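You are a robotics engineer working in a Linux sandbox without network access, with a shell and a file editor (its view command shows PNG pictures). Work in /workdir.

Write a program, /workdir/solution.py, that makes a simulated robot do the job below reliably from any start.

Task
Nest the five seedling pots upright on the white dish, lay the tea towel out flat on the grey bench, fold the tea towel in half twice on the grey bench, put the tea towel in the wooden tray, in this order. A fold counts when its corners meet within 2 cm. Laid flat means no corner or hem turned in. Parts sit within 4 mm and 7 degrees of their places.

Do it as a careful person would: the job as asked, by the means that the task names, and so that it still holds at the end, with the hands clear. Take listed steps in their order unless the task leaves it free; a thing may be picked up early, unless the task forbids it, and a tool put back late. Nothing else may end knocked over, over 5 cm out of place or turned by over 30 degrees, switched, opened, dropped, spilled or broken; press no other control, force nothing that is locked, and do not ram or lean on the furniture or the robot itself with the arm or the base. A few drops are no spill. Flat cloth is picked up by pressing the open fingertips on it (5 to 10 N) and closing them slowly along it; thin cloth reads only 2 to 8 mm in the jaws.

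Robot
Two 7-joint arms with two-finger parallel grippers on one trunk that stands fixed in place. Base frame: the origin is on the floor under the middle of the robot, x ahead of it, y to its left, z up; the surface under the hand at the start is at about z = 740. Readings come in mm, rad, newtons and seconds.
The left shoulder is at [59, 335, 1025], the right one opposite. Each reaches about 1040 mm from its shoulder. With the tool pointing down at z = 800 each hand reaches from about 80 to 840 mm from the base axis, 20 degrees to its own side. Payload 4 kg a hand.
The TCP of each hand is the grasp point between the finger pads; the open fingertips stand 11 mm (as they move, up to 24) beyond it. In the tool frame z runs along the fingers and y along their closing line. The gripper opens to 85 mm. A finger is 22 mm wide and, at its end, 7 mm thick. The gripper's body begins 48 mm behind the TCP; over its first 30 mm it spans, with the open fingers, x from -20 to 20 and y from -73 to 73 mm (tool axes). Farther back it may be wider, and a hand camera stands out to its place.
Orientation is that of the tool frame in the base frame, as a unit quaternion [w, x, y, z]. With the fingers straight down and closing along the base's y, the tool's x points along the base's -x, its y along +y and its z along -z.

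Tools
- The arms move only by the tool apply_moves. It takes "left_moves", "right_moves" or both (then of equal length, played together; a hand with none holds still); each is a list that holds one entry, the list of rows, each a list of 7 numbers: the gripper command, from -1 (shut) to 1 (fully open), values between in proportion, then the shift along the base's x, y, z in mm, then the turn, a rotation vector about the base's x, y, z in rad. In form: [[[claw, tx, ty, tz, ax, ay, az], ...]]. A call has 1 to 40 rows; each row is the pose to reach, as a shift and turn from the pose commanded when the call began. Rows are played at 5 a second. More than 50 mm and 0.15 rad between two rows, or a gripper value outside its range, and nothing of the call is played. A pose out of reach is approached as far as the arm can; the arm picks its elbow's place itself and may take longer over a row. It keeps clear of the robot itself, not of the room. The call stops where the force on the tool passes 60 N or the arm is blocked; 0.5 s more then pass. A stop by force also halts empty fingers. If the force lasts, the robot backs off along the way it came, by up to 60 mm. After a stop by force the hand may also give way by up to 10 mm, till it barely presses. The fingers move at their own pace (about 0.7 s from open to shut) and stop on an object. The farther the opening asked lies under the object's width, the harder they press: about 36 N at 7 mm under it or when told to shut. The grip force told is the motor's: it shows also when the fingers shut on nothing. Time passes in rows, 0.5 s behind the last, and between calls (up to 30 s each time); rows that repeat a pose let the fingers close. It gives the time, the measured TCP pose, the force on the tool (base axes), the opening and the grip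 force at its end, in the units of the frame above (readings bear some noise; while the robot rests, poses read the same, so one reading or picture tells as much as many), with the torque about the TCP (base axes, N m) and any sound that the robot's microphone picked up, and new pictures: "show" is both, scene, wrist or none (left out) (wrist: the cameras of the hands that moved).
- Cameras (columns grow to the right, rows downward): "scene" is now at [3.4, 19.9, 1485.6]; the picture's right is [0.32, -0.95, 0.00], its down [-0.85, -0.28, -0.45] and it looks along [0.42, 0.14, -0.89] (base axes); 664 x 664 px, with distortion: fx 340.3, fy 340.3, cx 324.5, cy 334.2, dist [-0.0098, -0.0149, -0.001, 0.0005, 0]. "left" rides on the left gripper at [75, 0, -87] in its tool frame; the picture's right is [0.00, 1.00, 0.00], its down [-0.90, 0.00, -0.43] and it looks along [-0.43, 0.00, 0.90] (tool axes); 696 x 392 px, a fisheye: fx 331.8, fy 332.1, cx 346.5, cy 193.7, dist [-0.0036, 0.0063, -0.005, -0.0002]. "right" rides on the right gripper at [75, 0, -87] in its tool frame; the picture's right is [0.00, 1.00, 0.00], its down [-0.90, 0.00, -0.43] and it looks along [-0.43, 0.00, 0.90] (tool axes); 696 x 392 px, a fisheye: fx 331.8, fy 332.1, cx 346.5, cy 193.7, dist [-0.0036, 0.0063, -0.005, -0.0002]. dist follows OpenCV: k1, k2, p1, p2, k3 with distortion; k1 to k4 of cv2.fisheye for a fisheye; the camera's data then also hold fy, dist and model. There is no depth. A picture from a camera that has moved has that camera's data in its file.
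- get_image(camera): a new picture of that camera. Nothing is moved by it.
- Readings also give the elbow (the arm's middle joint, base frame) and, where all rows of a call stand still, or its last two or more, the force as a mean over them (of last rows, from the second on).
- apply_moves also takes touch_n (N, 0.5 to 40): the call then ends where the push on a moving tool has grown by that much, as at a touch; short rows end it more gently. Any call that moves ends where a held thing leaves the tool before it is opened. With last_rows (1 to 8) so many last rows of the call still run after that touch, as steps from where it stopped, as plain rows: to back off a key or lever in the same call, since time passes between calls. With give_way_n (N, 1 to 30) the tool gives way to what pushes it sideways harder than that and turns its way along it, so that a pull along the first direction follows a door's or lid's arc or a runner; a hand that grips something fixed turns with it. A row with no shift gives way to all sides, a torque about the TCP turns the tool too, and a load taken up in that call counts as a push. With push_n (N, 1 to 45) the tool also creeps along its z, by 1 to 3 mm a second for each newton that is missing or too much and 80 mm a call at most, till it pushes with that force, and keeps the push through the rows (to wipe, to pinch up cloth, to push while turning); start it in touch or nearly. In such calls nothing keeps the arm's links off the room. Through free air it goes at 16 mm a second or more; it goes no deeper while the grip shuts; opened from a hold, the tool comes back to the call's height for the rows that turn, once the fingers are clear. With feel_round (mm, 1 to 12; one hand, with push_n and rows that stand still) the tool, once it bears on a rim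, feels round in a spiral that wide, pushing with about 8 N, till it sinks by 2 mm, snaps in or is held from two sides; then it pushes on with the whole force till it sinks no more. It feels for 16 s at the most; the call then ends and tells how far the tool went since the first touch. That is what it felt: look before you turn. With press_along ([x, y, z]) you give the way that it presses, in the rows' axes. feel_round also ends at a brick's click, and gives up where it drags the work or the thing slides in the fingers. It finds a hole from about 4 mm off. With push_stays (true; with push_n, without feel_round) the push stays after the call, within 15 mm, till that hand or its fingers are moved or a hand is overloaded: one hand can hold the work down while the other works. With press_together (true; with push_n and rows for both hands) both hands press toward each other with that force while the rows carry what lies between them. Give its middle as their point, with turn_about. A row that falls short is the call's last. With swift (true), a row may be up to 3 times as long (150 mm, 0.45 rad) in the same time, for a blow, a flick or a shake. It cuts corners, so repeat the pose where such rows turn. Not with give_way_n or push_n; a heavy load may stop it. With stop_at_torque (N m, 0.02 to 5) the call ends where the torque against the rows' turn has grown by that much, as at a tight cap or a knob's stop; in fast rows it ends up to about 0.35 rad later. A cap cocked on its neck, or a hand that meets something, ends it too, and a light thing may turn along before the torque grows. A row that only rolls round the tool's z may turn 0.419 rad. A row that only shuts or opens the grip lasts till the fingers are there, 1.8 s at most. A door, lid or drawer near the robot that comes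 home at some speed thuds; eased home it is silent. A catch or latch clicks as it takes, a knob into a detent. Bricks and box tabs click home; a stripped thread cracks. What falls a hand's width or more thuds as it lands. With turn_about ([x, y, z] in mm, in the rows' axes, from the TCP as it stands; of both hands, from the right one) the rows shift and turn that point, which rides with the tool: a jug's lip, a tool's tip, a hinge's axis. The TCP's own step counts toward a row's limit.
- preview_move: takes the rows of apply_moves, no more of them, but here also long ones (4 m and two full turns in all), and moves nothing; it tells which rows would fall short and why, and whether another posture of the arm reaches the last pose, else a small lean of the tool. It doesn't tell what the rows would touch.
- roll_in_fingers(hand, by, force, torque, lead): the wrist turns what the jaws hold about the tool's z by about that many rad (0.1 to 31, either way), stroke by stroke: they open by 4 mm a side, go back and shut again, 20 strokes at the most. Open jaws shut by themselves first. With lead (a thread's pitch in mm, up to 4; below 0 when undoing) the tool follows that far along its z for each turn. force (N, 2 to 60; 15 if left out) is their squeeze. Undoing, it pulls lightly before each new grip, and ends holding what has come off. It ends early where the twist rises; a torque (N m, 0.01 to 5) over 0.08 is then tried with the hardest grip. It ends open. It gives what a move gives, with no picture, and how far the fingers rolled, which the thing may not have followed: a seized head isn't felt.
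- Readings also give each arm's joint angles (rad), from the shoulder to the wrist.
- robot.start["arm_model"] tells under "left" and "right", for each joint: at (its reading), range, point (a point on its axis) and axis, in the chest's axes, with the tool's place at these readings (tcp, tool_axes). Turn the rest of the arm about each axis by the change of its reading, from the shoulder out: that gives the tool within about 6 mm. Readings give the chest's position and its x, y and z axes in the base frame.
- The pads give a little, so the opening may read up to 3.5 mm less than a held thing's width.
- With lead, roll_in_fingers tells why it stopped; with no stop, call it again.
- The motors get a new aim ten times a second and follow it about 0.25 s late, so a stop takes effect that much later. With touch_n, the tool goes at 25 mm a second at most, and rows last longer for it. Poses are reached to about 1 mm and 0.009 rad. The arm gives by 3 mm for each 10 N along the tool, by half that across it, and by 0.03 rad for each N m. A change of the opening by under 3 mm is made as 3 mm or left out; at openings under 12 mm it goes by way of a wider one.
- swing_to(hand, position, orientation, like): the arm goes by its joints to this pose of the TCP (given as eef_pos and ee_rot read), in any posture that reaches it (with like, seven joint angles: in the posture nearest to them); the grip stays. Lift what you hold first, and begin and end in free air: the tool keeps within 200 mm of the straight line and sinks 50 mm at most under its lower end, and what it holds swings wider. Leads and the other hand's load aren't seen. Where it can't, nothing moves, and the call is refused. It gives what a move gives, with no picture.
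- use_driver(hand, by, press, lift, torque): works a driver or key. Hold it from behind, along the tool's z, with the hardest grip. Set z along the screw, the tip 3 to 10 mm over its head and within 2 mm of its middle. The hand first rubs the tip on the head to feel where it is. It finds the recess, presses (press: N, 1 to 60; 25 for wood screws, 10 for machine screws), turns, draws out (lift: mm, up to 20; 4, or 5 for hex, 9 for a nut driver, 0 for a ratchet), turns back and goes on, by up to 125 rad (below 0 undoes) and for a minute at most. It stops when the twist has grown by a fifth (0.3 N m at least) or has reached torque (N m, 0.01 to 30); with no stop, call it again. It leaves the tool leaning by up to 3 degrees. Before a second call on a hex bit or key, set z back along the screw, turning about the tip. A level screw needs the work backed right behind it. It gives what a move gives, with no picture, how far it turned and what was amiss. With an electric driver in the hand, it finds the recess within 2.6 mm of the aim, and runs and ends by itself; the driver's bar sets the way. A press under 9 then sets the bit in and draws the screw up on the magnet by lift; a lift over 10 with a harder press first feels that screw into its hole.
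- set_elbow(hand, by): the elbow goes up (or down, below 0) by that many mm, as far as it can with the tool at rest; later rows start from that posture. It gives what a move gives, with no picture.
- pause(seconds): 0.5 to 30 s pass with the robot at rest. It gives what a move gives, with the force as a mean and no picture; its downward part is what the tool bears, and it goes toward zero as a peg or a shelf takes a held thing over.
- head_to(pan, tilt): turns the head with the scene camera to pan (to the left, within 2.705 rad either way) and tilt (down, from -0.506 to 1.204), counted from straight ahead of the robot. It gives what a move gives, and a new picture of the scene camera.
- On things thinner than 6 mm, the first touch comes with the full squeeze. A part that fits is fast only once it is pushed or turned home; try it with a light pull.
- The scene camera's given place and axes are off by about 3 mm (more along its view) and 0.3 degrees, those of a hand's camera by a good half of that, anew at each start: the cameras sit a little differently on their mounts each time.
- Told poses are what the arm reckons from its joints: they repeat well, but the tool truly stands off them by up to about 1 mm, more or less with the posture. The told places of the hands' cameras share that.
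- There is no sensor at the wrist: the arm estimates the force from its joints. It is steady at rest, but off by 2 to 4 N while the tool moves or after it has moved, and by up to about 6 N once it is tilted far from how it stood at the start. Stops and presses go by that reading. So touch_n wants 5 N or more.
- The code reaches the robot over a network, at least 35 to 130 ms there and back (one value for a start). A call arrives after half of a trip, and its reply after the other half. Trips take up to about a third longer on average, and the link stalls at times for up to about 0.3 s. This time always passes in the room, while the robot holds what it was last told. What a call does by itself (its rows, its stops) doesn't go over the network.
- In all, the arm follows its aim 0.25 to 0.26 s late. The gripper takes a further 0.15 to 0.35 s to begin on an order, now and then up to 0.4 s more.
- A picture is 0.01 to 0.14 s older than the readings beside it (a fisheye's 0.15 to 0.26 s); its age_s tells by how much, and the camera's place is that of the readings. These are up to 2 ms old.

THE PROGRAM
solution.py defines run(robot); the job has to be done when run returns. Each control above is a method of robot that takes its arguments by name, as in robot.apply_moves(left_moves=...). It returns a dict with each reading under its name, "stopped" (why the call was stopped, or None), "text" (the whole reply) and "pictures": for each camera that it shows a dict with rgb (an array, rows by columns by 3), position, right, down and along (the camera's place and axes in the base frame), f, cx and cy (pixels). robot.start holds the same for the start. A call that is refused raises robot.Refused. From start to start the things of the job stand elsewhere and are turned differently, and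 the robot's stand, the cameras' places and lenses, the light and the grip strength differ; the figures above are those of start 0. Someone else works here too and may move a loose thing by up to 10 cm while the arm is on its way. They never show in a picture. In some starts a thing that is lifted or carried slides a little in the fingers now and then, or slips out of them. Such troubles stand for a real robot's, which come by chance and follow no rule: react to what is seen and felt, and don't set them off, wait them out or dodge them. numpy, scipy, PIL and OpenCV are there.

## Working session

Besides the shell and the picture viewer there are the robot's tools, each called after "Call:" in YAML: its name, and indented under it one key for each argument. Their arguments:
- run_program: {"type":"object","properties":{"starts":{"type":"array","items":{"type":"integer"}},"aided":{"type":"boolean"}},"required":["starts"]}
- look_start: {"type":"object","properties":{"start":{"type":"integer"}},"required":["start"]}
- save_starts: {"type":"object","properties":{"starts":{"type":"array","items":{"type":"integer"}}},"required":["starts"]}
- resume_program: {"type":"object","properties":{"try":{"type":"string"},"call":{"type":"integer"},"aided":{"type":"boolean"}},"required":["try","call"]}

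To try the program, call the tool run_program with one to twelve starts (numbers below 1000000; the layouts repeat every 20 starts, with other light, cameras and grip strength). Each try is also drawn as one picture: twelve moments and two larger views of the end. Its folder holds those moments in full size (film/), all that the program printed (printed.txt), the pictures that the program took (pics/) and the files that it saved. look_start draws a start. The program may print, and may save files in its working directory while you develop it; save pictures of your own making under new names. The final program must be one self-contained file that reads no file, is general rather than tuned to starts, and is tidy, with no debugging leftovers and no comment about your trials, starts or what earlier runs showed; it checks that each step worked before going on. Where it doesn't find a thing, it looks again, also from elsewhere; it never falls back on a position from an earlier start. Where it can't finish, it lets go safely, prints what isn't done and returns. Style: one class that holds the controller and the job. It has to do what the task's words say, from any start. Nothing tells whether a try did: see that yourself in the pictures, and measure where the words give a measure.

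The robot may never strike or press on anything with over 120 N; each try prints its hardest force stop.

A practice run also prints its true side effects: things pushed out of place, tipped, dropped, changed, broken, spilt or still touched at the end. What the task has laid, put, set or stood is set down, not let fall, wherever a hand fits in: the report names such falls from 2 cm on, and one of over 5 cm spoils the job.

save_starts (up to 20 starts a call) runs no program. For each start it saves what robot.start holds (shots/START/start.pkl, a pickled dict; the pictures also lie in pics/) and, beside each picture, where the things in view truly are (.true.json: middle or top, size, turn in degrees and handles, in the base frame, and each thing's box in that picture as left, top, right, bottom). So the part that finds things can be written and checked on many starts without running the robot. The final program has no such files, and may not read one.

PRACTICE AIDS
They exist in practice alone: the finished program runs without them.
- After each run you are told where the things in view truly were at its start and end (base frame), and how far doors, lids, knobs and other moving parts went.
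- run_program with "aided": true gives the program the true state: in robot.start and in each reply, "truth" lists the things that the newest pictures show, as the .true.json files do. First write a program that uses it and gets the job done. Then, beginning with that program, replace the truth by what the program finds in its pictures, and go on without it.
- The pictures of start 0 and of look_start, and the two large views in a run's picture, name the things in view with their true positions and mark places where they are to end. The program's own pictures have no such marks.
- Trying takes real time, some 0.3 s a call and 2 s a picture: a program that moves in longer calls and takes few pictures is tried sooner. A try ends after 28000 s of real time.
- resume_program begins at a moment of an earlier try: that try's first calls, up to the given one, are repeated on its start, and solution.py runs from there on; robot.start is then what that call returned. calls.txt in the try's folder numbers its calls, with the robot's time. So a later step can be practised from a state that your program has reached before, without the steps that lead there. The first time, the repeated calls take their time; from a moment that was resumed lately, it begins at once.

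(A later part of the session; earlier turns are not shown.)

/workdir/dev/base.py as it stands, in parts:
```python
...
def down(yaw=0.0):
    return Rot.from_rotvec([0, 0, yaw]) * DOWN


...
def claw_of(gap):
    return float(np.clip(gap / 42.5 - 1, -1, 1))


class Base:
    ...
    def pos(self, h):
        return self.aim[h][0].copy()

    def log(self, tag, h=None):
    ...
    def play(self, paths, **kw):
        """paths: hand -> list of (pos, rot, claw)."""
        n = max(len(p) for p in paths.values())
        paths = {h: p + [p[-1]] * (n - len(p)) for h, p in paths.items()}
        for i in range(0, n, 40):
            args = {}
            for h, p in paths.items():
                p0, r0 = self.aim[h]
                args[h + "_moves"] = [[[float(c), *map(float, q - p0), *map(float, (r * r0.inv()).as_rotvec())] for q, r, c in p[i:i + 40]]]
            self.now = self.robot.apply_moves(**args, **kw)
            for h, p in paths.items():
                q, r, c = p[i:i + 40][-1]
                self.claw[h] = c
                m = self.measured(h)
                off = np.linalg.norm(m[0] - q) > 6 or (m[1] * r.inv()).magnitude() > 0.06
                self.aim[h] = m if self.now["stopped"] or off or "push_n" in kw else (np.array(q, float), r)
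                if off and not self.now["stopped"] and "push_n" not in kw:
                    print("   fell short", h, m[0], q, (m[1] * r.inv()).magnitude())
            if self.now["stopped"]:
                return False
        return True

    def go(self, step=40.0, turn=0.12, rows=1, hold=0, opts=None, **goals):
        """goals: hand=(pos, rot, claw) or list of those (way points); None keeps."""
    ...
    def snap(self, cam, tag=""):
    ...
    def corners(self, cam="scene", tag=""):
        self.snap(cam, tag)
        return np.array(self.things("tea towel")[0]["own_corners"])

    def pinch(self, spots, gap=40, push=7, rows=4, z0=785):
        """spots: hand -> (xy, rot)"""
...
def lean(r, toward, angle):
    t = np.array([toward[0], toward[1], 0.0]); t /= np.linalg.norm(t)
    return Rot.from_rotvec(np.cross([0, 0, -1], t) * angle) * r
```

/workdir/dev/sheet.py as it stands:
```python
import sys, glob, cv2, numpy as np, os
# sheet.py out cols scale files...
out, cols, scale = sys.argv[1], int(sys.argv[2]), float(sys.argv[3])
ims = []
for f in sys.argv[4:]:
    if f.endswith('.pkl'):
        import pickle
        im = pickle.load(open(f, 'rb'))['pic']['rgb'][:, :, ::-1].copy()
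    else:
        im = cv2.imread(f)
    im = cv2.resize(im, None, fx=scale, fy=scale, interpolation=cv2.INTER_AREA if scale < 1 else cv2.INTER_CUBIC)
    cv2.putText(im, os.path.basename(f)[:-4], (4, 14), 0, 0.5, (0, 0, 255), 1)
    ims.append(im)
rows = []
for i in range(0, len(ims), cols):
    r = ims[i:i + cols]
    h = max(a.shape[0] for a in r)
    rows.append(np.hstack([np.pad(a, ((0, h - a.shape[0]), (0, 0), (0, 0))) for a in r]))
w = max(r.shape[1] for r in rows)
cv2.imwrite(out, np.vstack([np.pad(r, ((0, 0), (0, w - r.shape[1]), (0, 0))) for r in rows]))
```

View /workdir/viz/a.png

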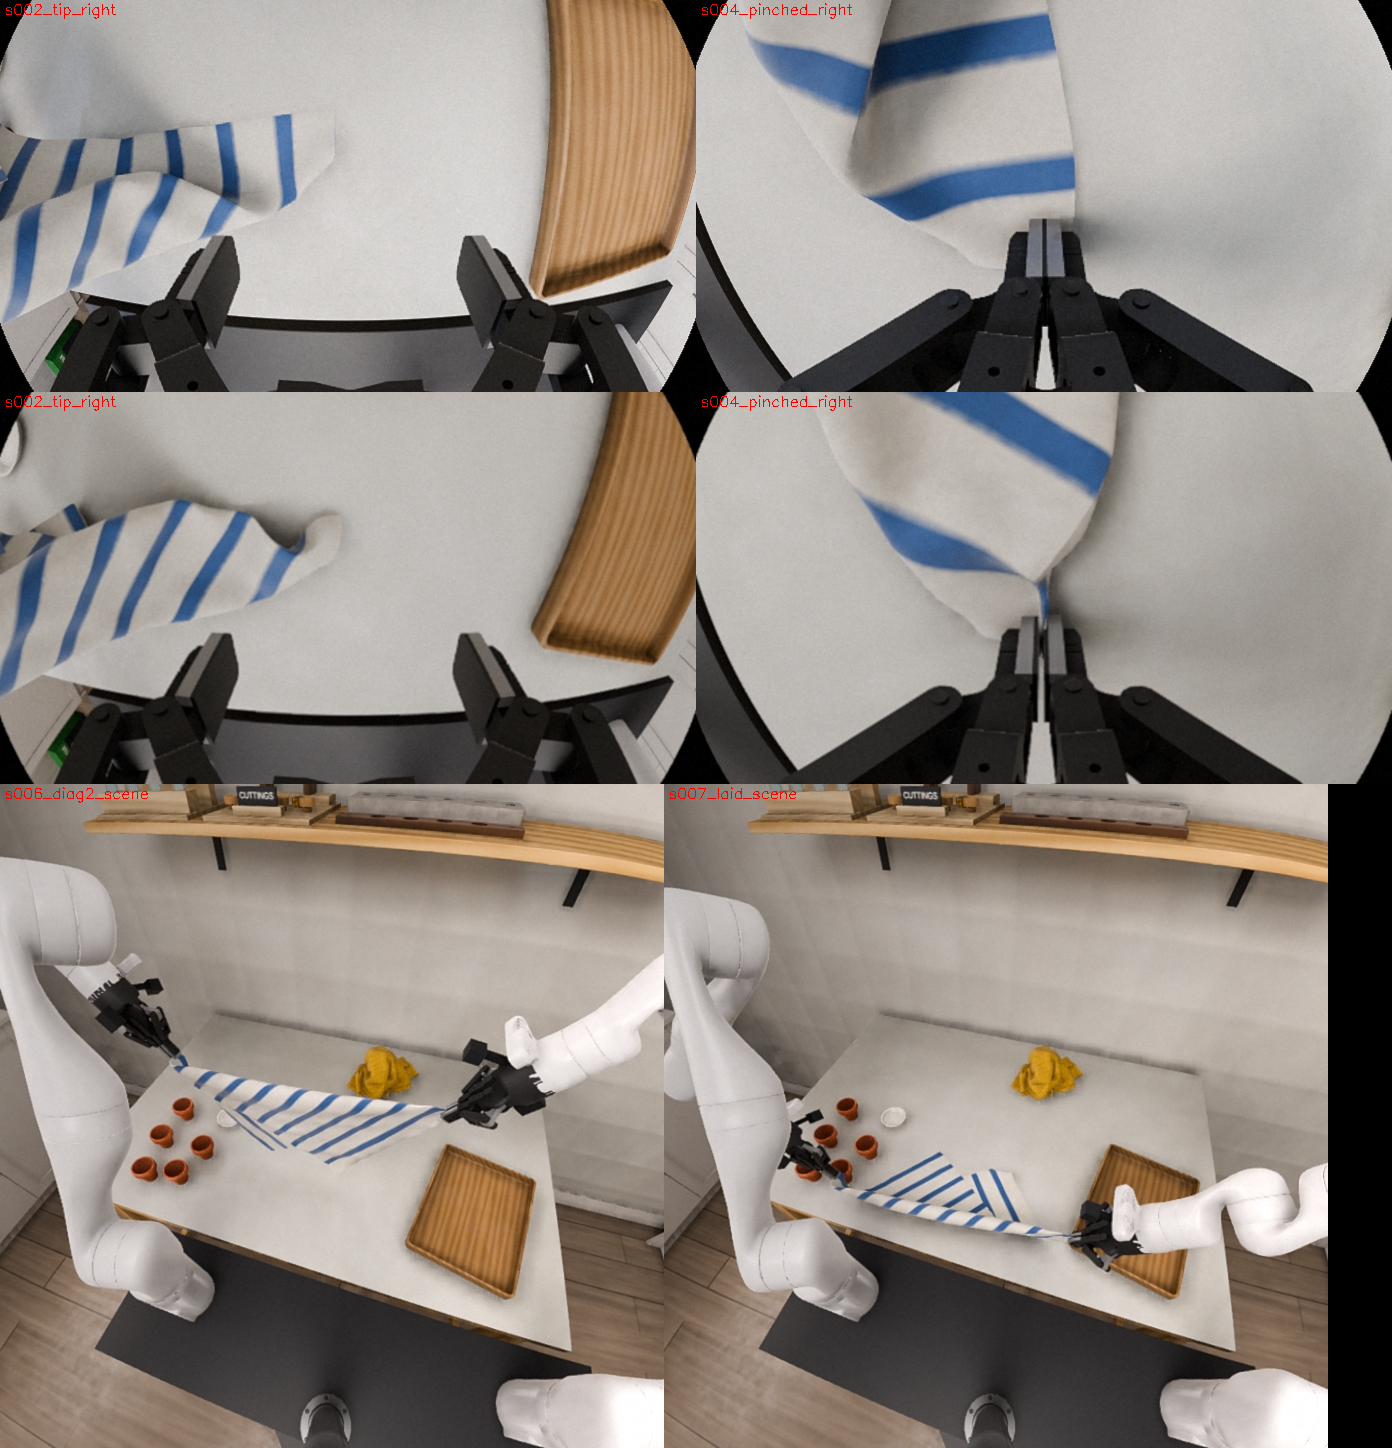

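```bash
cd /workdir; head -5 runs/005_start9/printed.txt | cut -c1-200; tail -8 runs/005_start9/calls.txt; cd dev; cat > e5.py <<'EOF'

def unit(v):
    return np.array(v, float) / np.linalg.norm(v)


def yaw_for(close, near=-np.pi):
    a = np.arctan2(close[1], close[0]) - np.pi / 2
    return near + (a - near + np.pi / 2) % np.pi - np.pi / 2


def run(robot):
    b = Base(robot)
    R = down(-np.pi + 0.01)
    b.go(left=[([300, 400, 850],), ([320, 330, 800],)], step=20)
    b.go(left=(None, None, 0.0), hold=1)
    b.go(left=[([330, 340, 900],), ([400, 110, 900], R)])
    c = b.corners("left", "peak")
    e1, e2 = unit(np.r_[(c[2] - c[1])[:2], 0]), None
    e2 = np.array([e1[1], -e1[0], 0])
    if e2 @ (c[0] - c[1]) < 0: e2 = -e2
    Rl = down(yaw_for(e1))
    b.pinch({"left": (c[1] + e1 * 21 + e2 * 12, Rl)}, gap=30)
    b.snap("left", "pinched")
    b.go(left=([*b.pos("left")[:2], 830],), step=20)
    b.log("lift")
    Rr = down(-np.pi / 2)
    b.go(left=[([400, 250, 1000],), ([520, 340, 1290], lean(R, [1, 0], 0.9))], right=[([400, 0, 1000], Rr), ([520, 60, 1290], lean(R, [1, 0], 0.9))], step=35, hold=4)
    b.log("high")
    print(b.now["left_joint angles"], b.now["right_joint angles"])
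    b.snap("scene", "high")
    def both(x, z, a): return dict(left=([x, 340, z], lean(R, [1, 0], a)), right=([x, 60, z], lean(R, [1, 0], a)))
    way = [both(660, 1280, 1.0), both(650, 1230, 0.9), both(560, 1140, 0.7), both(400, 980, 0.4), both(290, 860, 0.0), both(240, 785, -0.25)]
    b.go(left=[w["left"] for w in way], right=[w["right"] for w in way], step=25, hold=2)
    b.log("laid")
    b.snap("scene", "laid")
    b.go(left=(None, None, 0.0), right=(None, None, 0.0), hold=1)
    b.go(left=[(b.pos("left") + [0, 0, 100],), ([350, 550, 1000], R)], right=[(b.pos("right") + [0, 0, 100],), ([400, 150, 1080], down(-np.pi / 2))])
    b.snap("scene", "free")
    b.snap("right", "free")
    b.log("end")
EOF
cat base.py e5.py > ../solution.py
```

```text
[10.4s real 12] touch | l [452.9, 287.4, 767.0] F[-0.1, 1.4, 2.3] gap 40.9 gf 0.2 STOP stopped in row 5 (left hand): the force on the tool changed by as much as was asked; the commanded pose now lies 
[12.8s real 18] pinch | l [452.1, 288.4, 769.1] F[-2.3, 1.0, 8.3] gap 6.7 gf 20.5
   towel high [[416.0, 117.0, 1371.0], [423.0, 189.0, 902.0], [420.0, 83.0, 780.0], [381.0, 112.0, 1061.0]] open 0.08 top 1375.0 {}
   towel tip [[415.0, 388.0, 1164.0], [400.0, 378.0, 741.0], [396.0, 103.0, 741.0], [414.0, 333.0, 854.0]] open 0.16 top 1170.0 {}
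   towel tip [[415.0, 388.0, 1164.0], [400.0, 378.0, 741.0], [396.0, 103.0, 741.0], [414.0, 332.0, 854.0]] open 0.15 top 1170.0 {}
22 44.0 s apply_moves
23 45.4 s apply_moves
24 46.8 s apply_moves
25 46.9 s get_image
26 51.4 s apply_moves
27 51.5 s get_image
28 51.5 s get_image
29 51.7 s get_image
```

Call:
resume_program:
  try: "005_start9"
  call: 29
  aided: true

```text
start 9: the program ran to its end; ended at 93 s after 18 calls; force stops 0; side effects: none; picture: runs/006_start9/film.png
truly, at the start (base frame, mm): white dish middle [508.0, 472.0, 746.0], turned -96.0 degrees; seedling pot middle [273.0, 582.0, 768.0], turned -109.0 degrees; seedling pot middle [290.0, 500.0, 768.0], turned -90.0 degrees; seedling pot middle [376.0, 601.0, 768.0], turned -86.0 degrees; seedling pot middle [377.0, 475.0, 768.0], turned -80.0 degrees; seedling pot middle [480.0, 598.0, 768.0], turned -95.0 degrees; tea towel middle [448.0, 157.0, 766.0], its own corners [[466.0, 305.0, 741.0], [388.0, 156.0, 743.0], [527.0, 67.0, 741.0], [435.0, 152.0, 816.0]], 20% lying open; grey bench top [580.0, 180.0, 740.0], turned 90.0 degrees; linen tray top [414.0, -227.0, 746.0], turned -103.0 degrees; wooden tray middle [414.0, -227.0, 755.0], turned -103.0 degrees
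truly, at the end (base frame, mm): white dish middle [508.0, 472.0, 746.0], turned -96.0 degrees; seedling pot middle [273.0, 582.0, 768.0], turned -109.0 degrees; seedling pot middle [290.0, 500.0, 768.0], turned -90.0 degrees; seedling pot middle [376.0, 601.0, 768.0], turned -86.0 degrees; seedling pot middle [377.0, 475.0, 768.0], turned -80.0 degrees; seedling pot middle [480.0, 598.0, 768.0], turned -95.0 degrees; tea towel middle [517.0, 80.0, 755.0], its own corners [[588.0, 124.0, 741.0], [482.0, -11.0, 742.0], [221.0, 56.0, 752.0], [679.0, 11.0, 748.0]], 29% lying open; grey bench top [580.0, 180.0, 740.0], turned 90.0 degrees; linen tray top [414.0, -227.0, 746.0], turned -103.0 degrees
   towel peak [[331.0, 313.0, 742.0], [412.0, 110.0, 741.0], [269.0, -71.0, 838.0], [432.0, 289.0, 755.0]] open 0.42 top 860.0 {}
[63.5s real 24] touch | l [390.1, 101.3, 764.7] F[-0.2, 1.0, 0.8] gap 30.4 gf 0.3 STOP stopped in row 5 (left hand): the force on the tool changed by as much as was asked; the commanded pose now lies on the row's line, as far along as the tool got
[71.1s real 39] pinch | l [390.5, 101.1, 765.1] F[1.1, 1.8, 5.4] gap 1.2 gf 14.0
   towel pinched [[330.0, 309.0, 742.0], [409.0, 102.0, 741.0], [269.0, -71.0, 838.0], [432.0, 286.0, 755.0]] open 0.42 top 860.0 {}
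[72.6s real 44] lift | l [389.7, 101.6, 827.0] F[-0.2, 1.5, -1.6] gap 1.2 gf 13.6 | r [268.8, -85.6, 858.3] F[-0.9, 0.3, -0.8] gap 1.7 gf 35.0
[78.0s real 60] high | l [485.1, 315.0, 1205.1] F[-1.3, 2.6, 2.1] gap 0.0 gf 2.7 | r [486.3, 42.7, 1208.7] F[-2.0, -0.6, -1.1] gap 1.7 gf 34.6 STOP stopped in row 18 (left hand): the held thing left the tool; the commanded pose is now the measured one
[0.864, -0.265, 0.63, 1.728, 0.257, 0.986, -0.072] [1.243, 0.215, 0.401, 1.328, 0.342, 1.068, -0.468]
   towel high [[548.0, 102.0, 743.0], [626.0, 109.0, 929.0], [503.0, 48.0, 1189.0], [420.0, 51.0, 791.0]] open 0.12 top 1208.0 {}
[86.7s real 92] laid | l [240.1, 339.7, 785.6] F[1.0, 0.4, -1.2] gap 0.0 gf 3.2 | r [240.4, 60.1, 784.8] F[0.3, -2.2, 1.4] gap 1.7 gf 34.5
   towel laid [[588.0, 124.0, 741.0], [482.0, -11.0, 742.0], [235.0, 60.0, 758.0], [679.0, 11.0, 748.0]] open 0.29 top 802.0 {}
   towel free [[588.0, 124.0, 741.0], [482.0, -11.0, 742.0], [221.0, 56.0, 752.0], [679.0, 11.0, 748.0]] open 0.29 top 801.0 {}
   towel free [[588.0, 124.0, 741.0], [482.0, -11.0, 742.0], [221.0, 56.0, 752.0], [679.0, 11.0, 748.0]] open 0.29 top 801.0 {}
[92.3s real 101] end | l [350.4, 550.3, 1000.2] F[-0.3, 1.6, -0.1] gap 42.9 gf 0.0 | r [400.5, 149.3, 1080.4] F[-0.1, -0.7, 0.2] gap 42.9 gf 0.0
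```

```bash
cd /workdir; A=runs/006_start9; python3 dev/sheet.py viz/a.png 2 1 $A/s001* $A/s002*; cat $A/calls.txt | tail -19
```

```text
29 51.7 s get_image
30 54.4 s apply_moves
31 56.0 s apply_moves
32 58.8 s apply_moves
33 59.0 s get_image
34 60.8 s apply_moves
35 62.0 s apply_moves
36 63.5 s apply_moves
37 71.1 s apply_moves
38 71.2 s get_image
39 72.6 s apply_moves
40 78.0 s apply_moves
41 78.0 s get_image
42 86.7 s apply_moves
43 86.8 s get_image
44 88.3 s apply_moves
45 92.3 s apply_moves
46 92.4 s get_image
47 92.5 s get_image
```

View /workdir/viz/a.png

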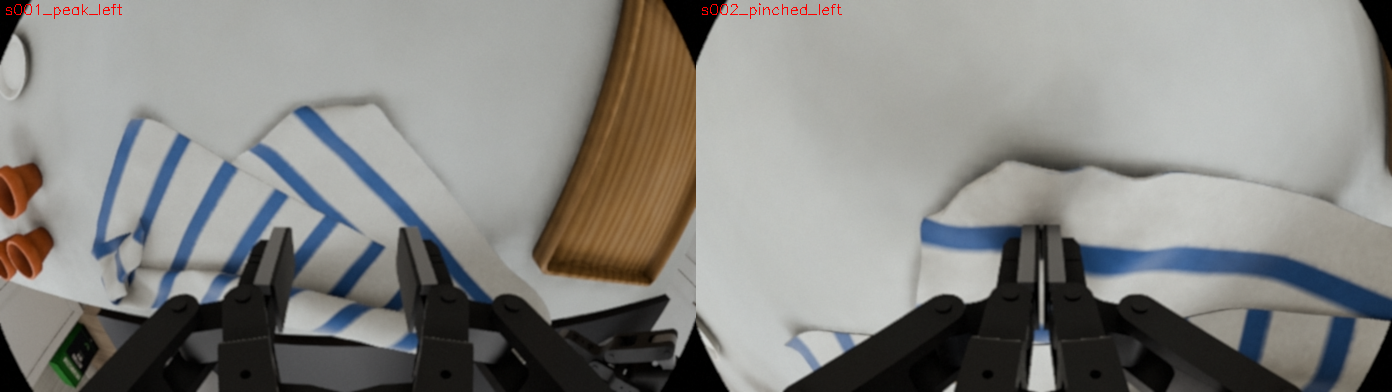

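```bash
cd /workdir; sed -n 1,16p runs/005_start0/calls.txt | tr '\n' ';'; cd dev; cat >> base.py <<'EOF'


def unit(v):
    return np.array(v, float) / np.linalg.norm(v)


def yaw_for(close, near=-np.pi):
    a = np.arctan2(close[1], close[0]) - np.pi / 2
    return near + (a - near + np.pi / 2) % np.pi - np.pi / 2


def frame(c, i, j, k):
    e1 = unit(np.r_[(c[j] - c[i])[:2], 0])
    e2 = np.array([e1[1], -e1[0], 0])
    return e1, (e2 if e2 @ (c[k] - c[i]) > 0 else -e2)
EOF
cat > e6.py <<'EOF'

def run(robot):
    b = Base(robot)
    R = down(-np.pi + 0.01)
    c = b.corners("right", "tip")
    b.pinch({"right": (c[2] + [-25, 15, 0], down(-np.pi / 2))}, gap=45)
    b.snap("right", "pinched")
    b.go(right=([*b.pos("right")[:2], 830],), step=20)
    b.log("lift")
    b.go(left=([480, 440, 1080], lean(R, [0, -1], 0.5)), right=([480, -90, 1080], lean(down(-np.pi / 2), [0, 1], 0.5)), step=30, hold=4)
    b.log("diag")
    b.snap("scene", "diag")
    l, r = b.pos("left"), b.pos("right")
    b.go(left=[([520, l[1], 1060],), ([420, l[1], 990],), ([290, l[1], 880],)], right=[([520, r[1], 1060],), ([420, r[1], 990],), ([290, r[1], 880],)], step=25, hold=2)
    b.log("laid")
    b.go(right=[([300, 20, 820],)], step=20)
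    b.go(right=(None, None, 0.2), hold=1)
    b.go(right=[([300, 20, 900],), ([400, 200, 900], R)])
    c = b.corners("right", "peak")
    b.snap("scene", "peak")
    e1, e2 = frame(c, 3, 0, 2)
    b.pinch({"right": (c[3] + e1 * 28 + e2 * 12, down(yaw_for(e1)))}, gap=45)
    b.snap("right", "pinched")
    b.go(right=([*b.pos("right")[:2], 830],), step=20)
    b.log("lift")
    b.go(left=[([400, 400, 1000],), ([520, 340, 1290], lean(R, [1, 0], 0.9))], right=[([400, 150, 1000],), ([520, 60, 1290], lean(R, [1, 0], 0.9))], step=35, hold=4)
    b.log("high")
    print(b.now["left_joint angles"], b.now["right_joint angles"])
    b.snap("scene", "high")
    def both(x, z, a): return dict(left=([x, 340, z], lean(R, [1, 0], a)), right=([x, 60, z], lean(R, [1, 0], a)))
    way = [both(700, 1290, 1.1), both(640, 1250, 1.0), both(540, 1160, 0.7), both(380, 990, 0.4), both(280, 860, 0.0), both(240, 785, -0.25)]
    b.go(left=[w["left"] for w in way], right=[w["right"] for w in way], step=25, hold=2)
    b.log("laid")
    b.snap("scene", "laid")
    b.go(left=(None, None, 0.0), right=(None, None, 0.0), hold=1)
    b.go(left=[(b.pos("left") + [0, 0, 100],), ([350, 550, 1000], R)], right=[(b.pos("right") + [0, 0, 100],), ([400, 150, 1080], down(-np.pi / 2))])
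    b.snap("scene", "free")
    b.snap("right", "free")
    b.log("end")
EOF
cat base.py e6.py > ../solution.py
```

```text
1 1.2 s head_to;2 6.4 s apply_moves;3 7.5 s apply_moves;4 8.7 s apply_moves;5 10.1 s apply_moves;6 13.1 s apply_moves;7 14.6 s apply_moves;8 19.4 s apply_moves;9 19.4 s get_image;10 24.2 s apply_moves;11 26.1 s apply_moves;12 26.2 s get_image;13 26.2 s get_image;14 29.6 s apply_moves;15 30.7 s apply_moves;16 32.4 s apply_moves;
```

Call:
resume_program:
  try: "005_start0"
  call: 12
  aided: true

```text
start 0: the program crashed; ended at 63 s after 19 calls; force stops 0; side effects: tea towel is still touched; picture: runs/007_start0/film.png
truly, at the start (base frame, mm): white dish middle [507.0, 508.0, 746.0], turned -81.0 degrees; seedling pot middle [267.0, 610.0, 768.0], turned -66.0 degrees; seedling pot middle [284.0, 511.0, 768.0], turned -86.0 degrees; seedling pot middle [356.0, 599.0, 768.0], turned -85.0 degrees; seedling pot middle [401.0, 497.0, 768.0], turned -69.0 degrees; seedling pot middle [490.0, 595.0, 768.0], turned -90.0 degrees; tea towel middle [448.0, 157.0, 766.0], its own corners [[466.0, 305.0, 741.0], [388.0, 156.0, 743.0], [527.0, 67.0, 741.0], [435.0, 152.0, 816.0]], 20% lying open; grey bench top [580.0, 180.0, 740.0], turned 90.0 degrees; linen tray top [392.0, -193.0, 746.0], turned -81.0 degrees; wooden tray middle [392.0, -193.0, 755.0], turned -81.0 degrees
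truly, at the end (base frame, mm): white dish middle [507.0, 508.0, 746.0], turned -81.0 degrees; seedling pot middle [267.0, 610.0, 768.0], turned -66.0 degrees; seedling pot middle [284.0, 511.0, 768.0], turned -86.0 degrees; seedling pot middle [356.0, 599.0, 768.0], turned -85.0 degrees; seedling pot middle [401.0, 497.0, 768.0], turned -69.0 degrees; seedling pot middle [490.0, 595.0, 768.0], turned -90.0 degrees; tea towel middle [377.0, 362.0, 762.0], its own corners [[306.0, 425.0, 850.0], [368.0, 399.0, 741.0], [419.0, 112.0, 741.0], [506.0, 467.0, 747.0]], 26% lying open; grey bench top [580.0, 180.0, 740.0], turned 90.0 degrees; yellow t-shirt middle [808.0, 74.0, 772.0], its own corners (two of the hem, then the upper outer ends) [[729.0, 70.0, 741.0], [801.0, 78.0, 741.0], [857.0, -24.0, 741.0], [753.0, 151.0, 741.0]], the middle of its top edge [892.0, 52.0, 745.0], 20% lying open
e tool got
[40.7s real 23] pinch | r [379.3, 123.5, 766.1] F[-0.2, -1.6, 7.1] gap 0.0 gf 4.5
   towel pinched [[414.0, 389.0, 1165.0], [377.0, 397.0, 741.0], [426.0, 112.0, 741.0], [407.0, 324.0, 859.0]] open 0.16 top 1170.0 {}
[42.1s real 26] lift | l [379.8, 398.8, 1175.3] F[-0.2, -0.4, -1.6] gap 2.0 gf 36.0 | r [379.6, 122.7, 825.4] F[0.0, -0.2, 0.8] gap 0.0 gf 4.5
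[45.8s real 33] diag | l [480.0, 439.6, 1079.9] F[0.0, -0.9, -0.5] gap 2.0 gf 36.0 | r [479.6, -90.8, 1076.2] F[0.6, -1.2, 1.3] gap 0.0 gf 4.3
   towel diag [[496.0, 424.0, 1050.0], [369.0, 399.0, 741.0], [421.0, 113.0, 741.0], [496.0, 416.0, 747.0]] open 0.2 top 1065.0 {}
[49.7s real 44] laid | l [290.0, 440.1, 880.0] F[0.1, -0.2, -1.1] gap 2.0 gf 36.0 | r [289.8, -90.4, 875.9] F[1.1, -0.9, 0.4] gap 0.0 gf 4.5
   towel peak [[306.0, 425.0, 850.0], [368.0, 399.0, 741.0], [419.0, 112.0, 741.0], [506.0, 467.0, 747.0]] open 0.26 top 866.0 {}
   towel peak [[306.0, 425.0, 850.0], [368.0, 399.0, 741.0], [419.0, 112.0, 741.0], [506.0, 467.0, 747.0]] open 0.26 top 866.0 {}
   fell short right [429.  290.9 863.7] [481.06390891 449.50167548 815.        ] 0.8583600273270856
   fell short right [429.5 293.2 861.9] [481.06390891 449.50167548 773.        ] 0.841906686303649
   fell short right [429.9 296.2 857.8] [460.28442323 386.51443312 795.09402985] 0.48191110002352183
Traceback (most recent call last):
  File "solution.py", line 171, in run
    b.pinch({"right": (c[3] + e1 * 28 + e2 * 12, down(yaw_for(e1)))}, gap=45)
    ~~~~~~~^^^^^^^^^^^^^^^^^^^^^^^^^^^^^^^^^^^^^^^^^^^^^^^^^^^^^^^^^^^^^^^^^^
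  File "solution.py", line 126, in pinch
    self.go(**{h: ([*xy[:2], 750], r, c)}, step=3, opts=dict(touch_n=5))
    ~~~~~~~^^^^^^^^^^^^^^^^^^^^^^^^^^^^^^^^^^^^^^^^^^^^^^^^^^^^^^^^^^^^^
  File "solution.py", line 91, in go
    return self.play(paths, **(opts or {}))
           ~~~~~~~~~^^^^^^^^^^^^^^^^^^^^^^^
  File "solution.py", line 59, in play
    self.now = self.robot.apply_moves(**args, **kw)
               ~~~~~~~~~~~~~~~~~~~~~~^^^^^^^^^^^^^^
Refused: row 1 steps farther than a row can; nothing moved
```

```bash
cd /workdir; A=runs/007_start0; python3 dev/sheet.py viz/a.png 2 1 $A/s001* $A/s002*; head -4 $A/printed.txt | cut -c1-220; sed -n 12,20p $A/calls.txt
```

```text
   towel tip [[414.0, 389.0, 1165.0], [377.0, 397.0, 741.0], [404.0, 108.0, 741.0], [401.0, 320.0, 861.0]] open 0.16 top 1170.0 {}
[32.5s real 10] touch | r [379.8, 123.7, 764.3] F[0.0, -1.1, 2.3] gap 44.7 gf 0.7 STOP stopped in row 6 (right hand): the force on the tool changed by as much as was asked; the commanded pose now lies on the row's line, 
[40.7s real 23] pinch | r [379.3, 123.5, 766.1] F[-0.2, -1.6, 7.1] gap 0.0 gf 4.5
   towel pinched [[414.0, 389.0, 1165.0], [377.0, 397.0, 741.0], [426.0, 112.0, 741.0], [407.0, 324.0, 859.0]] open 0.16 top 1170.0 {}
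12 26.2 s get_image
13 26.2 s get_image
14 29.6 s apply_moves
15 30.7 s apply_moves
16 32.5 s apply_moves
17 40.7 s apply_moves
18 40.7 s get_image
19 42.1 s apply_moves
20 45.8 s apply_moves
```

View /workdir/viz/a.png

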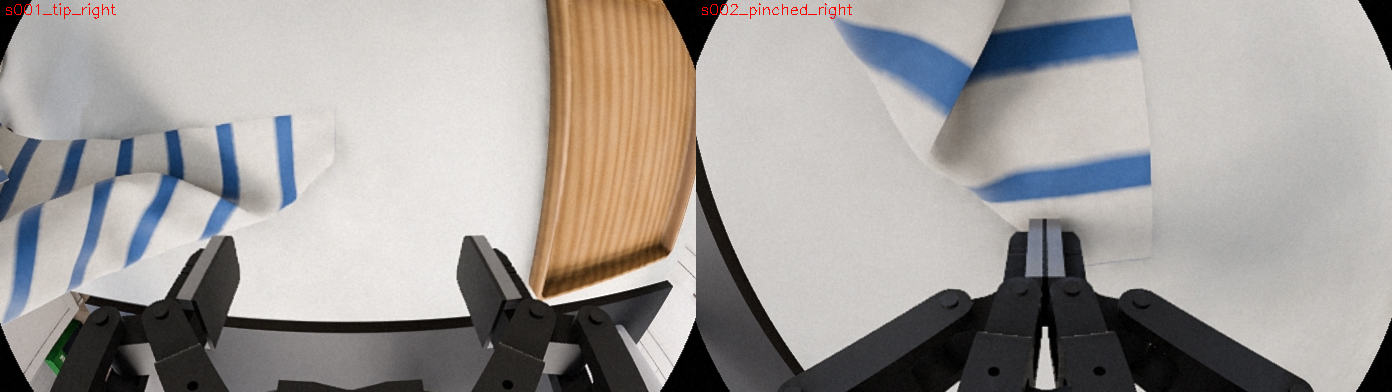

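```bash
cd /workdir/dev; python3 - <<'EOF'
s=open('e6.py').read()
s=s.replace('''b.pinch({"right": (c[2] + [-25, 15, 0], down(-np.pi / 2))}, gap=45)''','''b.pinch({"right": (c[2] + [-12, 36, 0], R)}, gap=60, push=10)''')
s=s.replace('''    b.log("lift")
    b.go(left=([480, 440''','''    b.log("lift")
    if b.now["right_finger_gap"] < 0.5: return
    b.go(left=([480, 440''')
s=s.replace('''b.pinch({"right": (c[3] + e1 * 28 + e2 * 12, down(yaw_for(e1)))}, gap=45)''','''b.pinch({"right": (c[3] + e1 * 38 + e2 * 13, lean(down(yaw_for(e1)), [1, 2], 0.0))}, gap=60, push=10)''')
s=s.replace('''    b.log("lift")
    b.go(left=[([400, 400''','''    b.log("lift")
    if b.now["right_finger_gap"] < 0.5: return
    b.go(left=[([400, 400''')
s=s.replace("[480, 440, 1080]","[450, 400, 1080]").replace("[480, -90, 1080]","[450, -120, 1080]").replace("[520, l[1]","[480, l[1]").replace("[520, r[1]","[480, r[1]").replace("[420, l[1]","[380, l[1]").replace("[420, r[1]","[380, r[1]")
open('e6.py','w').write(s)
EOF
cat base.py e6.py > ../solution.py
```

```text
(no output)
```

Call:
resume_program:
  try: "005_start0"
  call: 12
  aided: true

```text
start 0: the program ran to its end; ended at 89 s after 29 calls; force stops 0; side effects: none; picture: runs/008_start0/film.png
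truly, at the start (base frame, mm): white dish middle [507.0, 508.0, 746.0], turned -81.0 degrees; seedling pot middle [267.0, 610.0, 768.0], turned -66.0 degrees; seedling pot middle [284.0, 511.0, 768.0], turned -86.0 degrees; seedling pot middle [356.0, 599.0, 768.0], turned -85.0 degrees; seedling pot middle [401.0, 497.0, 768.0], turned -69.0 degrees; seedling pot middle [490.0, 595.0, 768.0], turned -90.0 degrees; tea towel middle [448.0, 157.0, 766.0], its own corners [[466.0, 305.0, 741.0], [388.0, 156.0, 743.0], [527.0, 67.0, 741.0], [435.0, 152.0, 816.0]], 20% lying open; grey bench top [580.0, 180.0, 740.0], turned 90.0 degrees; linen tray top [392.0, -193.0, 746.0], turned -81.0 degrees; wooden tray middle [392.0, -193.0, 755.0], turned -81.0 degrees
truly, at the end (base frame, mm): white dish middle [507.0, 508.0, 746.0], turned -81.0 degrees; seedling pot middle [267.0, 610.0, 768.0], turned -66.0 degrees; seedling pot middle [284.0, 511.0, 768.0], turned -86.0 degrees; seedling pot middle [356.0, 599.0, 768.0], turned -85.0 degrees; seedling pot middle [401.0, 497.0, 768.0], turned -69.0 degrees; seedling pot middle [490.0, 595.0, 768.0], turned -90.0 degrees; tea towel middle [410.0, 153.0, 748.0], its own corners [[328.0, 144.0, 742.0], [600.0, 351.0, 741.0], [603.0, 12.0, 741.0], [283.0, 30.0, 757.0]], 62% lying open; grey bench top [580.0, 180.0, 740.0], turned 90.0 degrees; linen tray top [392.0, -193.0, 746.0], turned -81.0 degrees
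050.0], [448.0, 32.0, 783.0], [465.0, -99.0, 1051.0], [440.0, 215.0, 793.0]] open 0.12 top 1066.0 {}
[47.5s real 41] laid | l [290.1, 399.3, 879.9] F[0.2, -0.4, 0.9] gap 2.0 gf 36.1 | r [289.7, -120.0, 878.4] F[0.8, 0.4, 0.7] gap 4.1 gf 3.3
   towel peak [[307.0, 384.0, 850.0], [429.0, 43.0, 741.0], [342.0, 28.0, 742.0], [430.0, 221.0, 742.0]] open 0.37 top 866.0 {}
   towel peak [[307.0, 384.0, 850.0], [429.0, 43.0, 741.0], [342.0, 28.0, 742.0], [430.0, 221.0, 742.0]] open 0.37 top 866.0 {}
[61.4s real 74] touch | r [397.0, 243.6, 760.3] F[0.3, -0.4, 1.4] gap 60.9 gf 0.0 STOP stopped in row 6 (right hand): the force on the tool changed by as much as was asked; the commanded pose now lies on the row's line, as far along as the tool got
[69.3s real 91] pinch | r [398.4, 245.1, 765.6] F[0.2, -1.0, 9.9] gap 3.2 gf 4.3
   towel pinched [[307.0, 384.0, 850.0], [429.0, 42.0, 741.0], [342.0, 30.0, 742.0], [419.0, 243.0, 741.0]] open 0.37 top 866.0 {}
   fell short right [396.9 243.5 822.4] [398.4 245.1 830. ] 0.005659128733129254
[70.9s real 98] lift | l [290.3, 399.3, 880.0] F[0.6, 1.1, -0.4] gap 2.0 gf 35.6 | r [396.9, 243.5, 822.4] F[0.9, -0.8, -0.6] gap 3.2 gf 3.7
   fell short left [ 519.2  330.  1292.8] [ 520.  340. 1290.] 0.027428208881415644
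   fell short right [ 516.5   68.5 1291. ] [ 520.   60. 1290.] 0.021503766633112584
[75.5s real 112] high | l [519.2, 330.0, 1292.8] F[-1.7, -11.9, -0.8] gap 2.9 gf 36.0 | r [516.5, 68.5, 1291.0] F[1.4, 8.9, 0.7] gap 4.3 gf 8.4
[0.552, -0.269, 0.394, 1.653, 0.23, 0.836, -0.192] [1.77, 0.604, 1.545, 1.072, -0.248, 1.157, -0.501]
   towel high [[555.0, 329.0, 1285.0], [489.0, 353.0, 808.0], [514.0, 26.0, 802.0], [561.0, 73.0, 1255.0]] open 0.11 top 1289.0 {}
[82.6s real 135] laid | l [298.4, 349.8, 879.7] F[0.3, 0.7, 0.0] gap 0.0 gf 28.5 | r [300.0, 51.7, 882.2] F[1.6, -0.4, 0.9] gap 2.0 gf 35.7 STOP stopped in row 33 (left hand): the held thing left the tool; the commanded pose is now the measured one
   towel laid [[328.0, 144.0, 742.0], [600.0, 351.0, 741.0], [603.0, 12.0, 741.0], [305.0, 37.0, 827.0]] open 0.6 top 874.0 {}
   towel free [[328.0, 144.0, 742.0], [600.0, 351.0, 741.0], [603.0, 12.0, 741.0], [283.0, 30.0, 757.0]] open 0.62 top 782.0 {}
   towel free [[328.0, 144.0, 742.0], [600.0, 351.0, 741.0], [603.0, 12.0, 741.0], [283.0, 30.0, 757.0]] open 0.62 top 782.0 {}
[89.0s real 146] end | l [350.4, 550.2, 1000.2] F[0.7, 0.8, -1.3] gap 42.3 gf 0.0 | r [399.6, 150.0, 1080.5] F[-0.1, -1.4, 0.0] gap 42.0 gf 0.0
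```

```bash
cd /workdir; A=runs/008_start0; ls $A/*.pkl | tr '\n' ' '; head -9 $A/printed.txt | cut -c1-200; python3 dev/sheet.py viz/a.png 2 1 $A/s002* $A/s004* $A/s006* $A/s010* $A/s007* $A/s008*; cat $A/calls.txt | tr '\n' ';'
```

```text
runs/008_start0/s001_tip_right.pkl runs/008_start0/s002_pinched_right.pkl runs/008_start0/s003_diag_scene.pkl runs/008_start0/s004_peak_right.pkl runs/008_start0/s005_peak_scene.pkl runs/008_start0/s006_pinched_right.pkl runs/008_start0/s007_high_scene.pkl runs/008_start0/s008_laid_scene.pkl runs/008_start0/s009_free_scene.pkl runs/008_start0/s010_free_right.pkl    towel tip [[414.0, 389.0, 1165.0], [377.0, 397.0, 741.0], [404.0, 108.0, 741.0], [401.0, 320.0, 861.0]] open 0.16 top 1170.0 {}
[30.4s real 7] touch | r [392.6, 144.4, 760.8] F[0.4, -0.2, 1.6] gap 60.0 gf 0.0 STOP stopped in row 7 (right hand): the force on the tool changed by as much as was asked; the commanded pose now lies 
[38.3s real 20] pinch | r [393.3, 147.1, 766.0] F[1.5, 1.2, 10.3] gap 4.9 gf 6.1
   towel pinched [[414.0, 389.0, 1165.0], [377.0, 397.0, 741.0], [404.0, 139.0, 741.0], [410.0, 324.0, 860.0]] open 0.16 top 1170.0 {}
   fell short right [392.2 144.2 824.4] [393.3 147.1 830. ] 0.006324331546698166
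[39.7s real 23] lift | l [379.6, 399.1, 1175.1] F[-0.6, -0.3, -0.8] gap 2.0 gf 36.0 | r [392.2, 144.2, 824.4] F[0.7, 0.1, -0.1] gap 4.3 gf 4.8
[43.9s real 32] diag | l [450.2, 399.7, 1079.6] F[0.3, -0.2, 1.1] gap 2.0 gf 36.2 | r [449.9, -120.0, 1078.7] F[0.2, -1.3, 0.2] gap 4.1 gf 3.5
   towel diag [[466.0, 385.0, 1050.0], [448.0, 32.0, 783.0], [465.0, -99.0, 1051.0], [440.0, 215.0, 793.0]] open 0.12 top 1066.0 {}
[47.5s real 41] laid | l [290.1, 399.3, 879.9] F[0.2, -0.4, 0.9] gap 2.0 gf 36.1 | r [289.7, -120.0, 878.4] F[0.8, 0.4, 0.7] gap 4.1 gf 3.3
1 1.2 s head_to;2 6.4 s apply_moves;3 7.5 s apply_moves;4 8.7 s apply_moves;5 10.1 s apply_moves;6 13.1 s apply_moves;7 14.6 s apply_moves;8 19.4 s apply_moves;9 19.4 s get_image;10 24.2 s apply_moves;11 26.1 s apply_moves;12 26.2 s get_image;13 26.2 s get_image;14 27.4 s apply_moves;15 28.5 s apply_moves;16 30.4 s apply_moves;17 38.3 s apply_moves;18 38.4 s get_image;19 39.7 s apply_moves;20 43.9 s apply_moves;21 43.9 s get_image;22 47.5 s apply_moves;23 49.8 s apply_moves;24 51.5 s apply_moves;25 55.7 s apply_moves;26 55.8 s get_image;27 55.8 s get_image;28 57.8 s apply_moves;29 59.7 s apply_moves;30 61.4 s apply_moves;31 69.3 s apply_moves;32 69.4 s get_image;33 70.9 s apply_moves;34 75.5 s apply_moves;35 75.5 s get_image;36 82.6 s apply_moves;37 82.7 s get_image;38 85.0 s apply_moves;39 89.0 s apply_moves;40 89.0 s get_image;41 89.1 s get_image;
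```

View /workdir/viz/a.png

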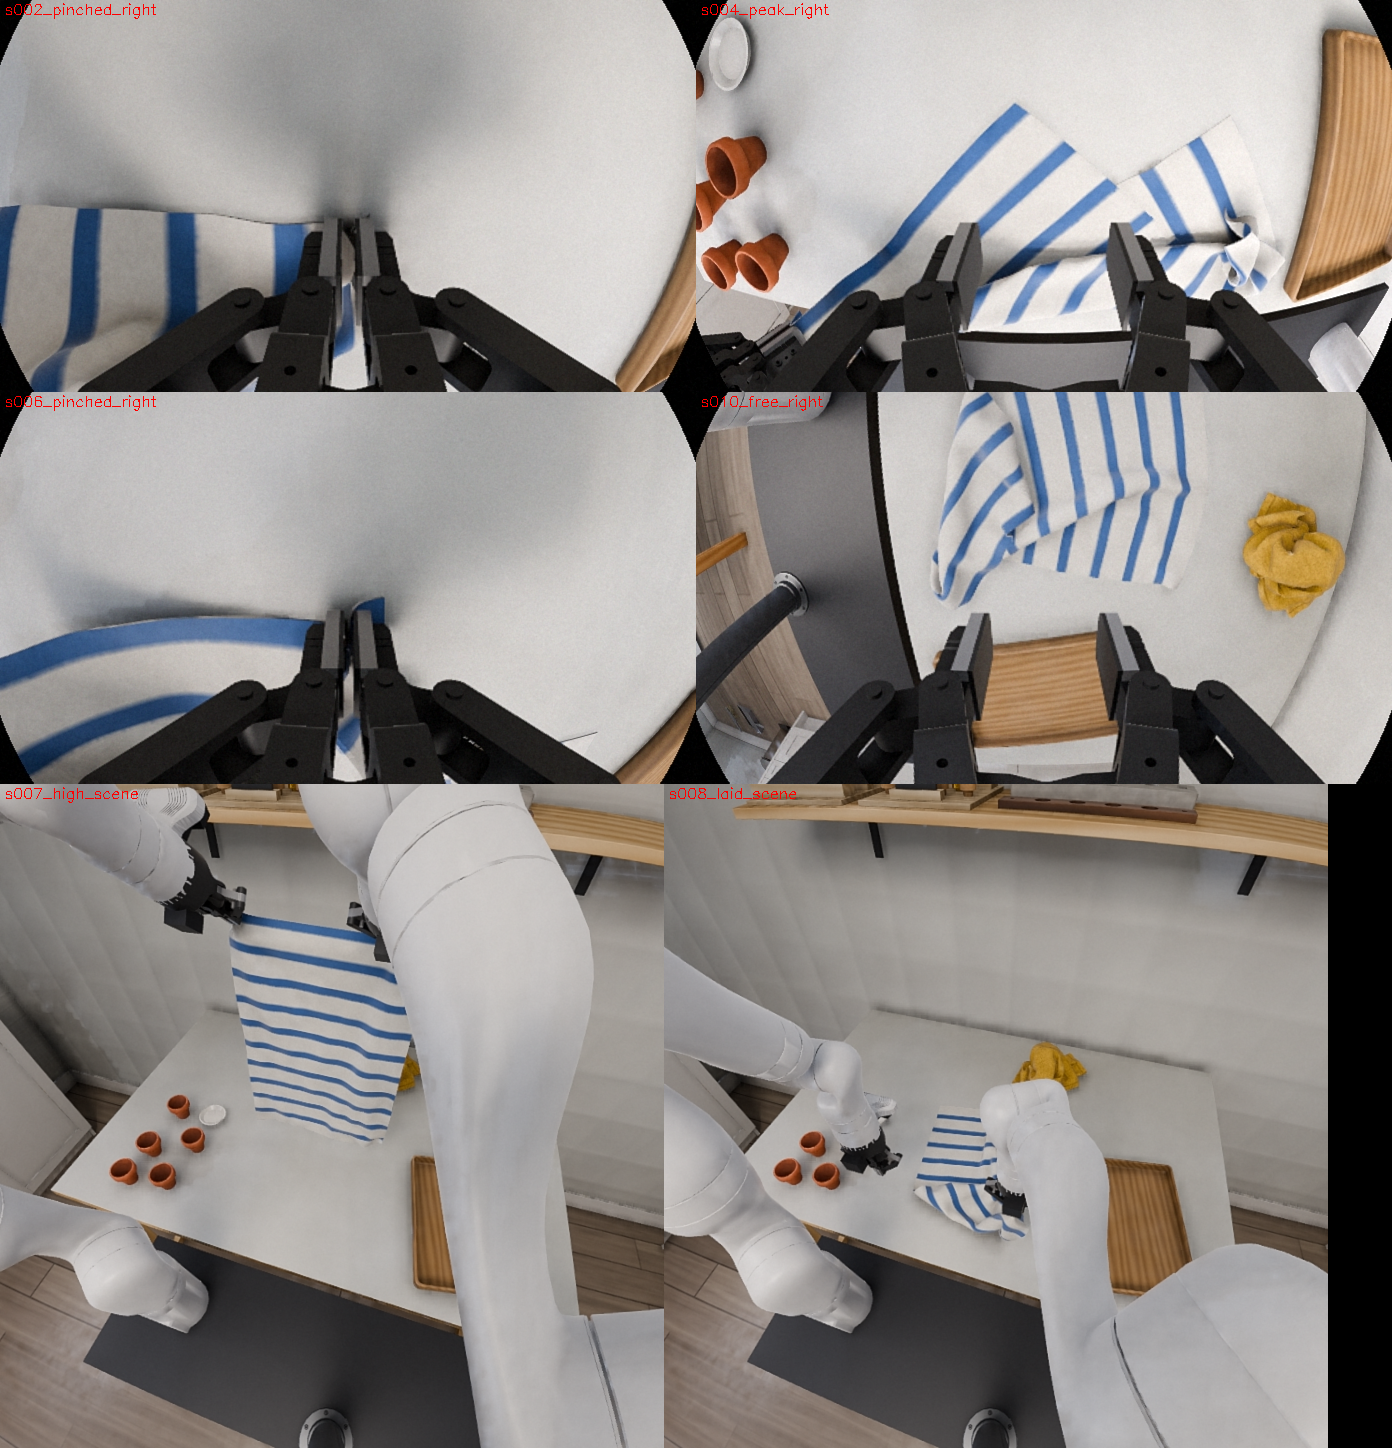

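```bash
cd /workdir/dev; python3 - <<'EOF'
s=open('base.py').read()
s=s.replace('''self.aim[h] = m if self.now["stopped"] or off or "push_n" in kw else (np.array(q, float), r)''','''far = np.linalg.norm(m[0] - q) > 15 or (m[1] * r.inv()).magnitude() > 0.1
                self.aim[h] = m if self.now["stopped"] or far or "push_n" in kw else (np.array(q, float), r)''')
open('base.py','w').write(s)
EOF
cat > e7.py <<'EOF'

def run(robot):
    b = Base(robot)
    h = "left"
    R = down(-np.pi + 0.01)
    def extra():
        t = b.now["text"].split("head pan")[1].split("\n", 1)
        if len(t) > 1: print("      >>", t[1])
    def grip(gaps, tag, dx=0, **o):
        p, r = b.aim[h]
        b.play({h: [(p + [dx * (i + 1), 0, 0], r, claw_of(g)) for i, g in enumerate(gaps)]}, **o)
        b.log(tag, h); extra()
    grip([60], "open")
    grip([0], "air jump")
    grip([60], "open")
    grip([45, 30, 15, 0], "air steps")
    grip([0], "again")
    grip([60], "open")
    grip([45, 30, 15, 0], "air steps moving", dx=0.5)
    grip([60], "open")
    b.go(left=([520, 300, 850], R))
    trials = [([560, 300], [0], 0), ([500, 310], [45, 30, 15, 0, 0], 0.3), ([560, 220], [40, 20], 0)]
    for xy, gaps, dx in trials:
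        print("trial", xy, gaps, dx)
        b.go(left=[([*xy, 800], R, claw_of(60)), ([*xy, 768],)], step=30)
        b.go(left=([*xy, 750],), step=3, opts=dict(touch_n=5)); b.log("touch", h); extra()
        grip([60, 60], "press", push_n=9)
        grip(gaps, "close", dx=dx, push_n=9)
        if gaps[-1] > 0: grip([0], "shut", push_n=9)
        b.snap("left", "pinched")
        b.go(left=([*xy, 775],)); b.log("lift5", h); extra()
        b.go(left=([*xy, 800],)); b.log("lift", h); extra()
        b.go(left=([*xy, 768],))
        grip([60], "open")
        b.go(left=([*xy, 850],))
        b.snap("left", "after")
EOF
cat base.py e7.py > ../solution.py
```

```text
(no output)
```

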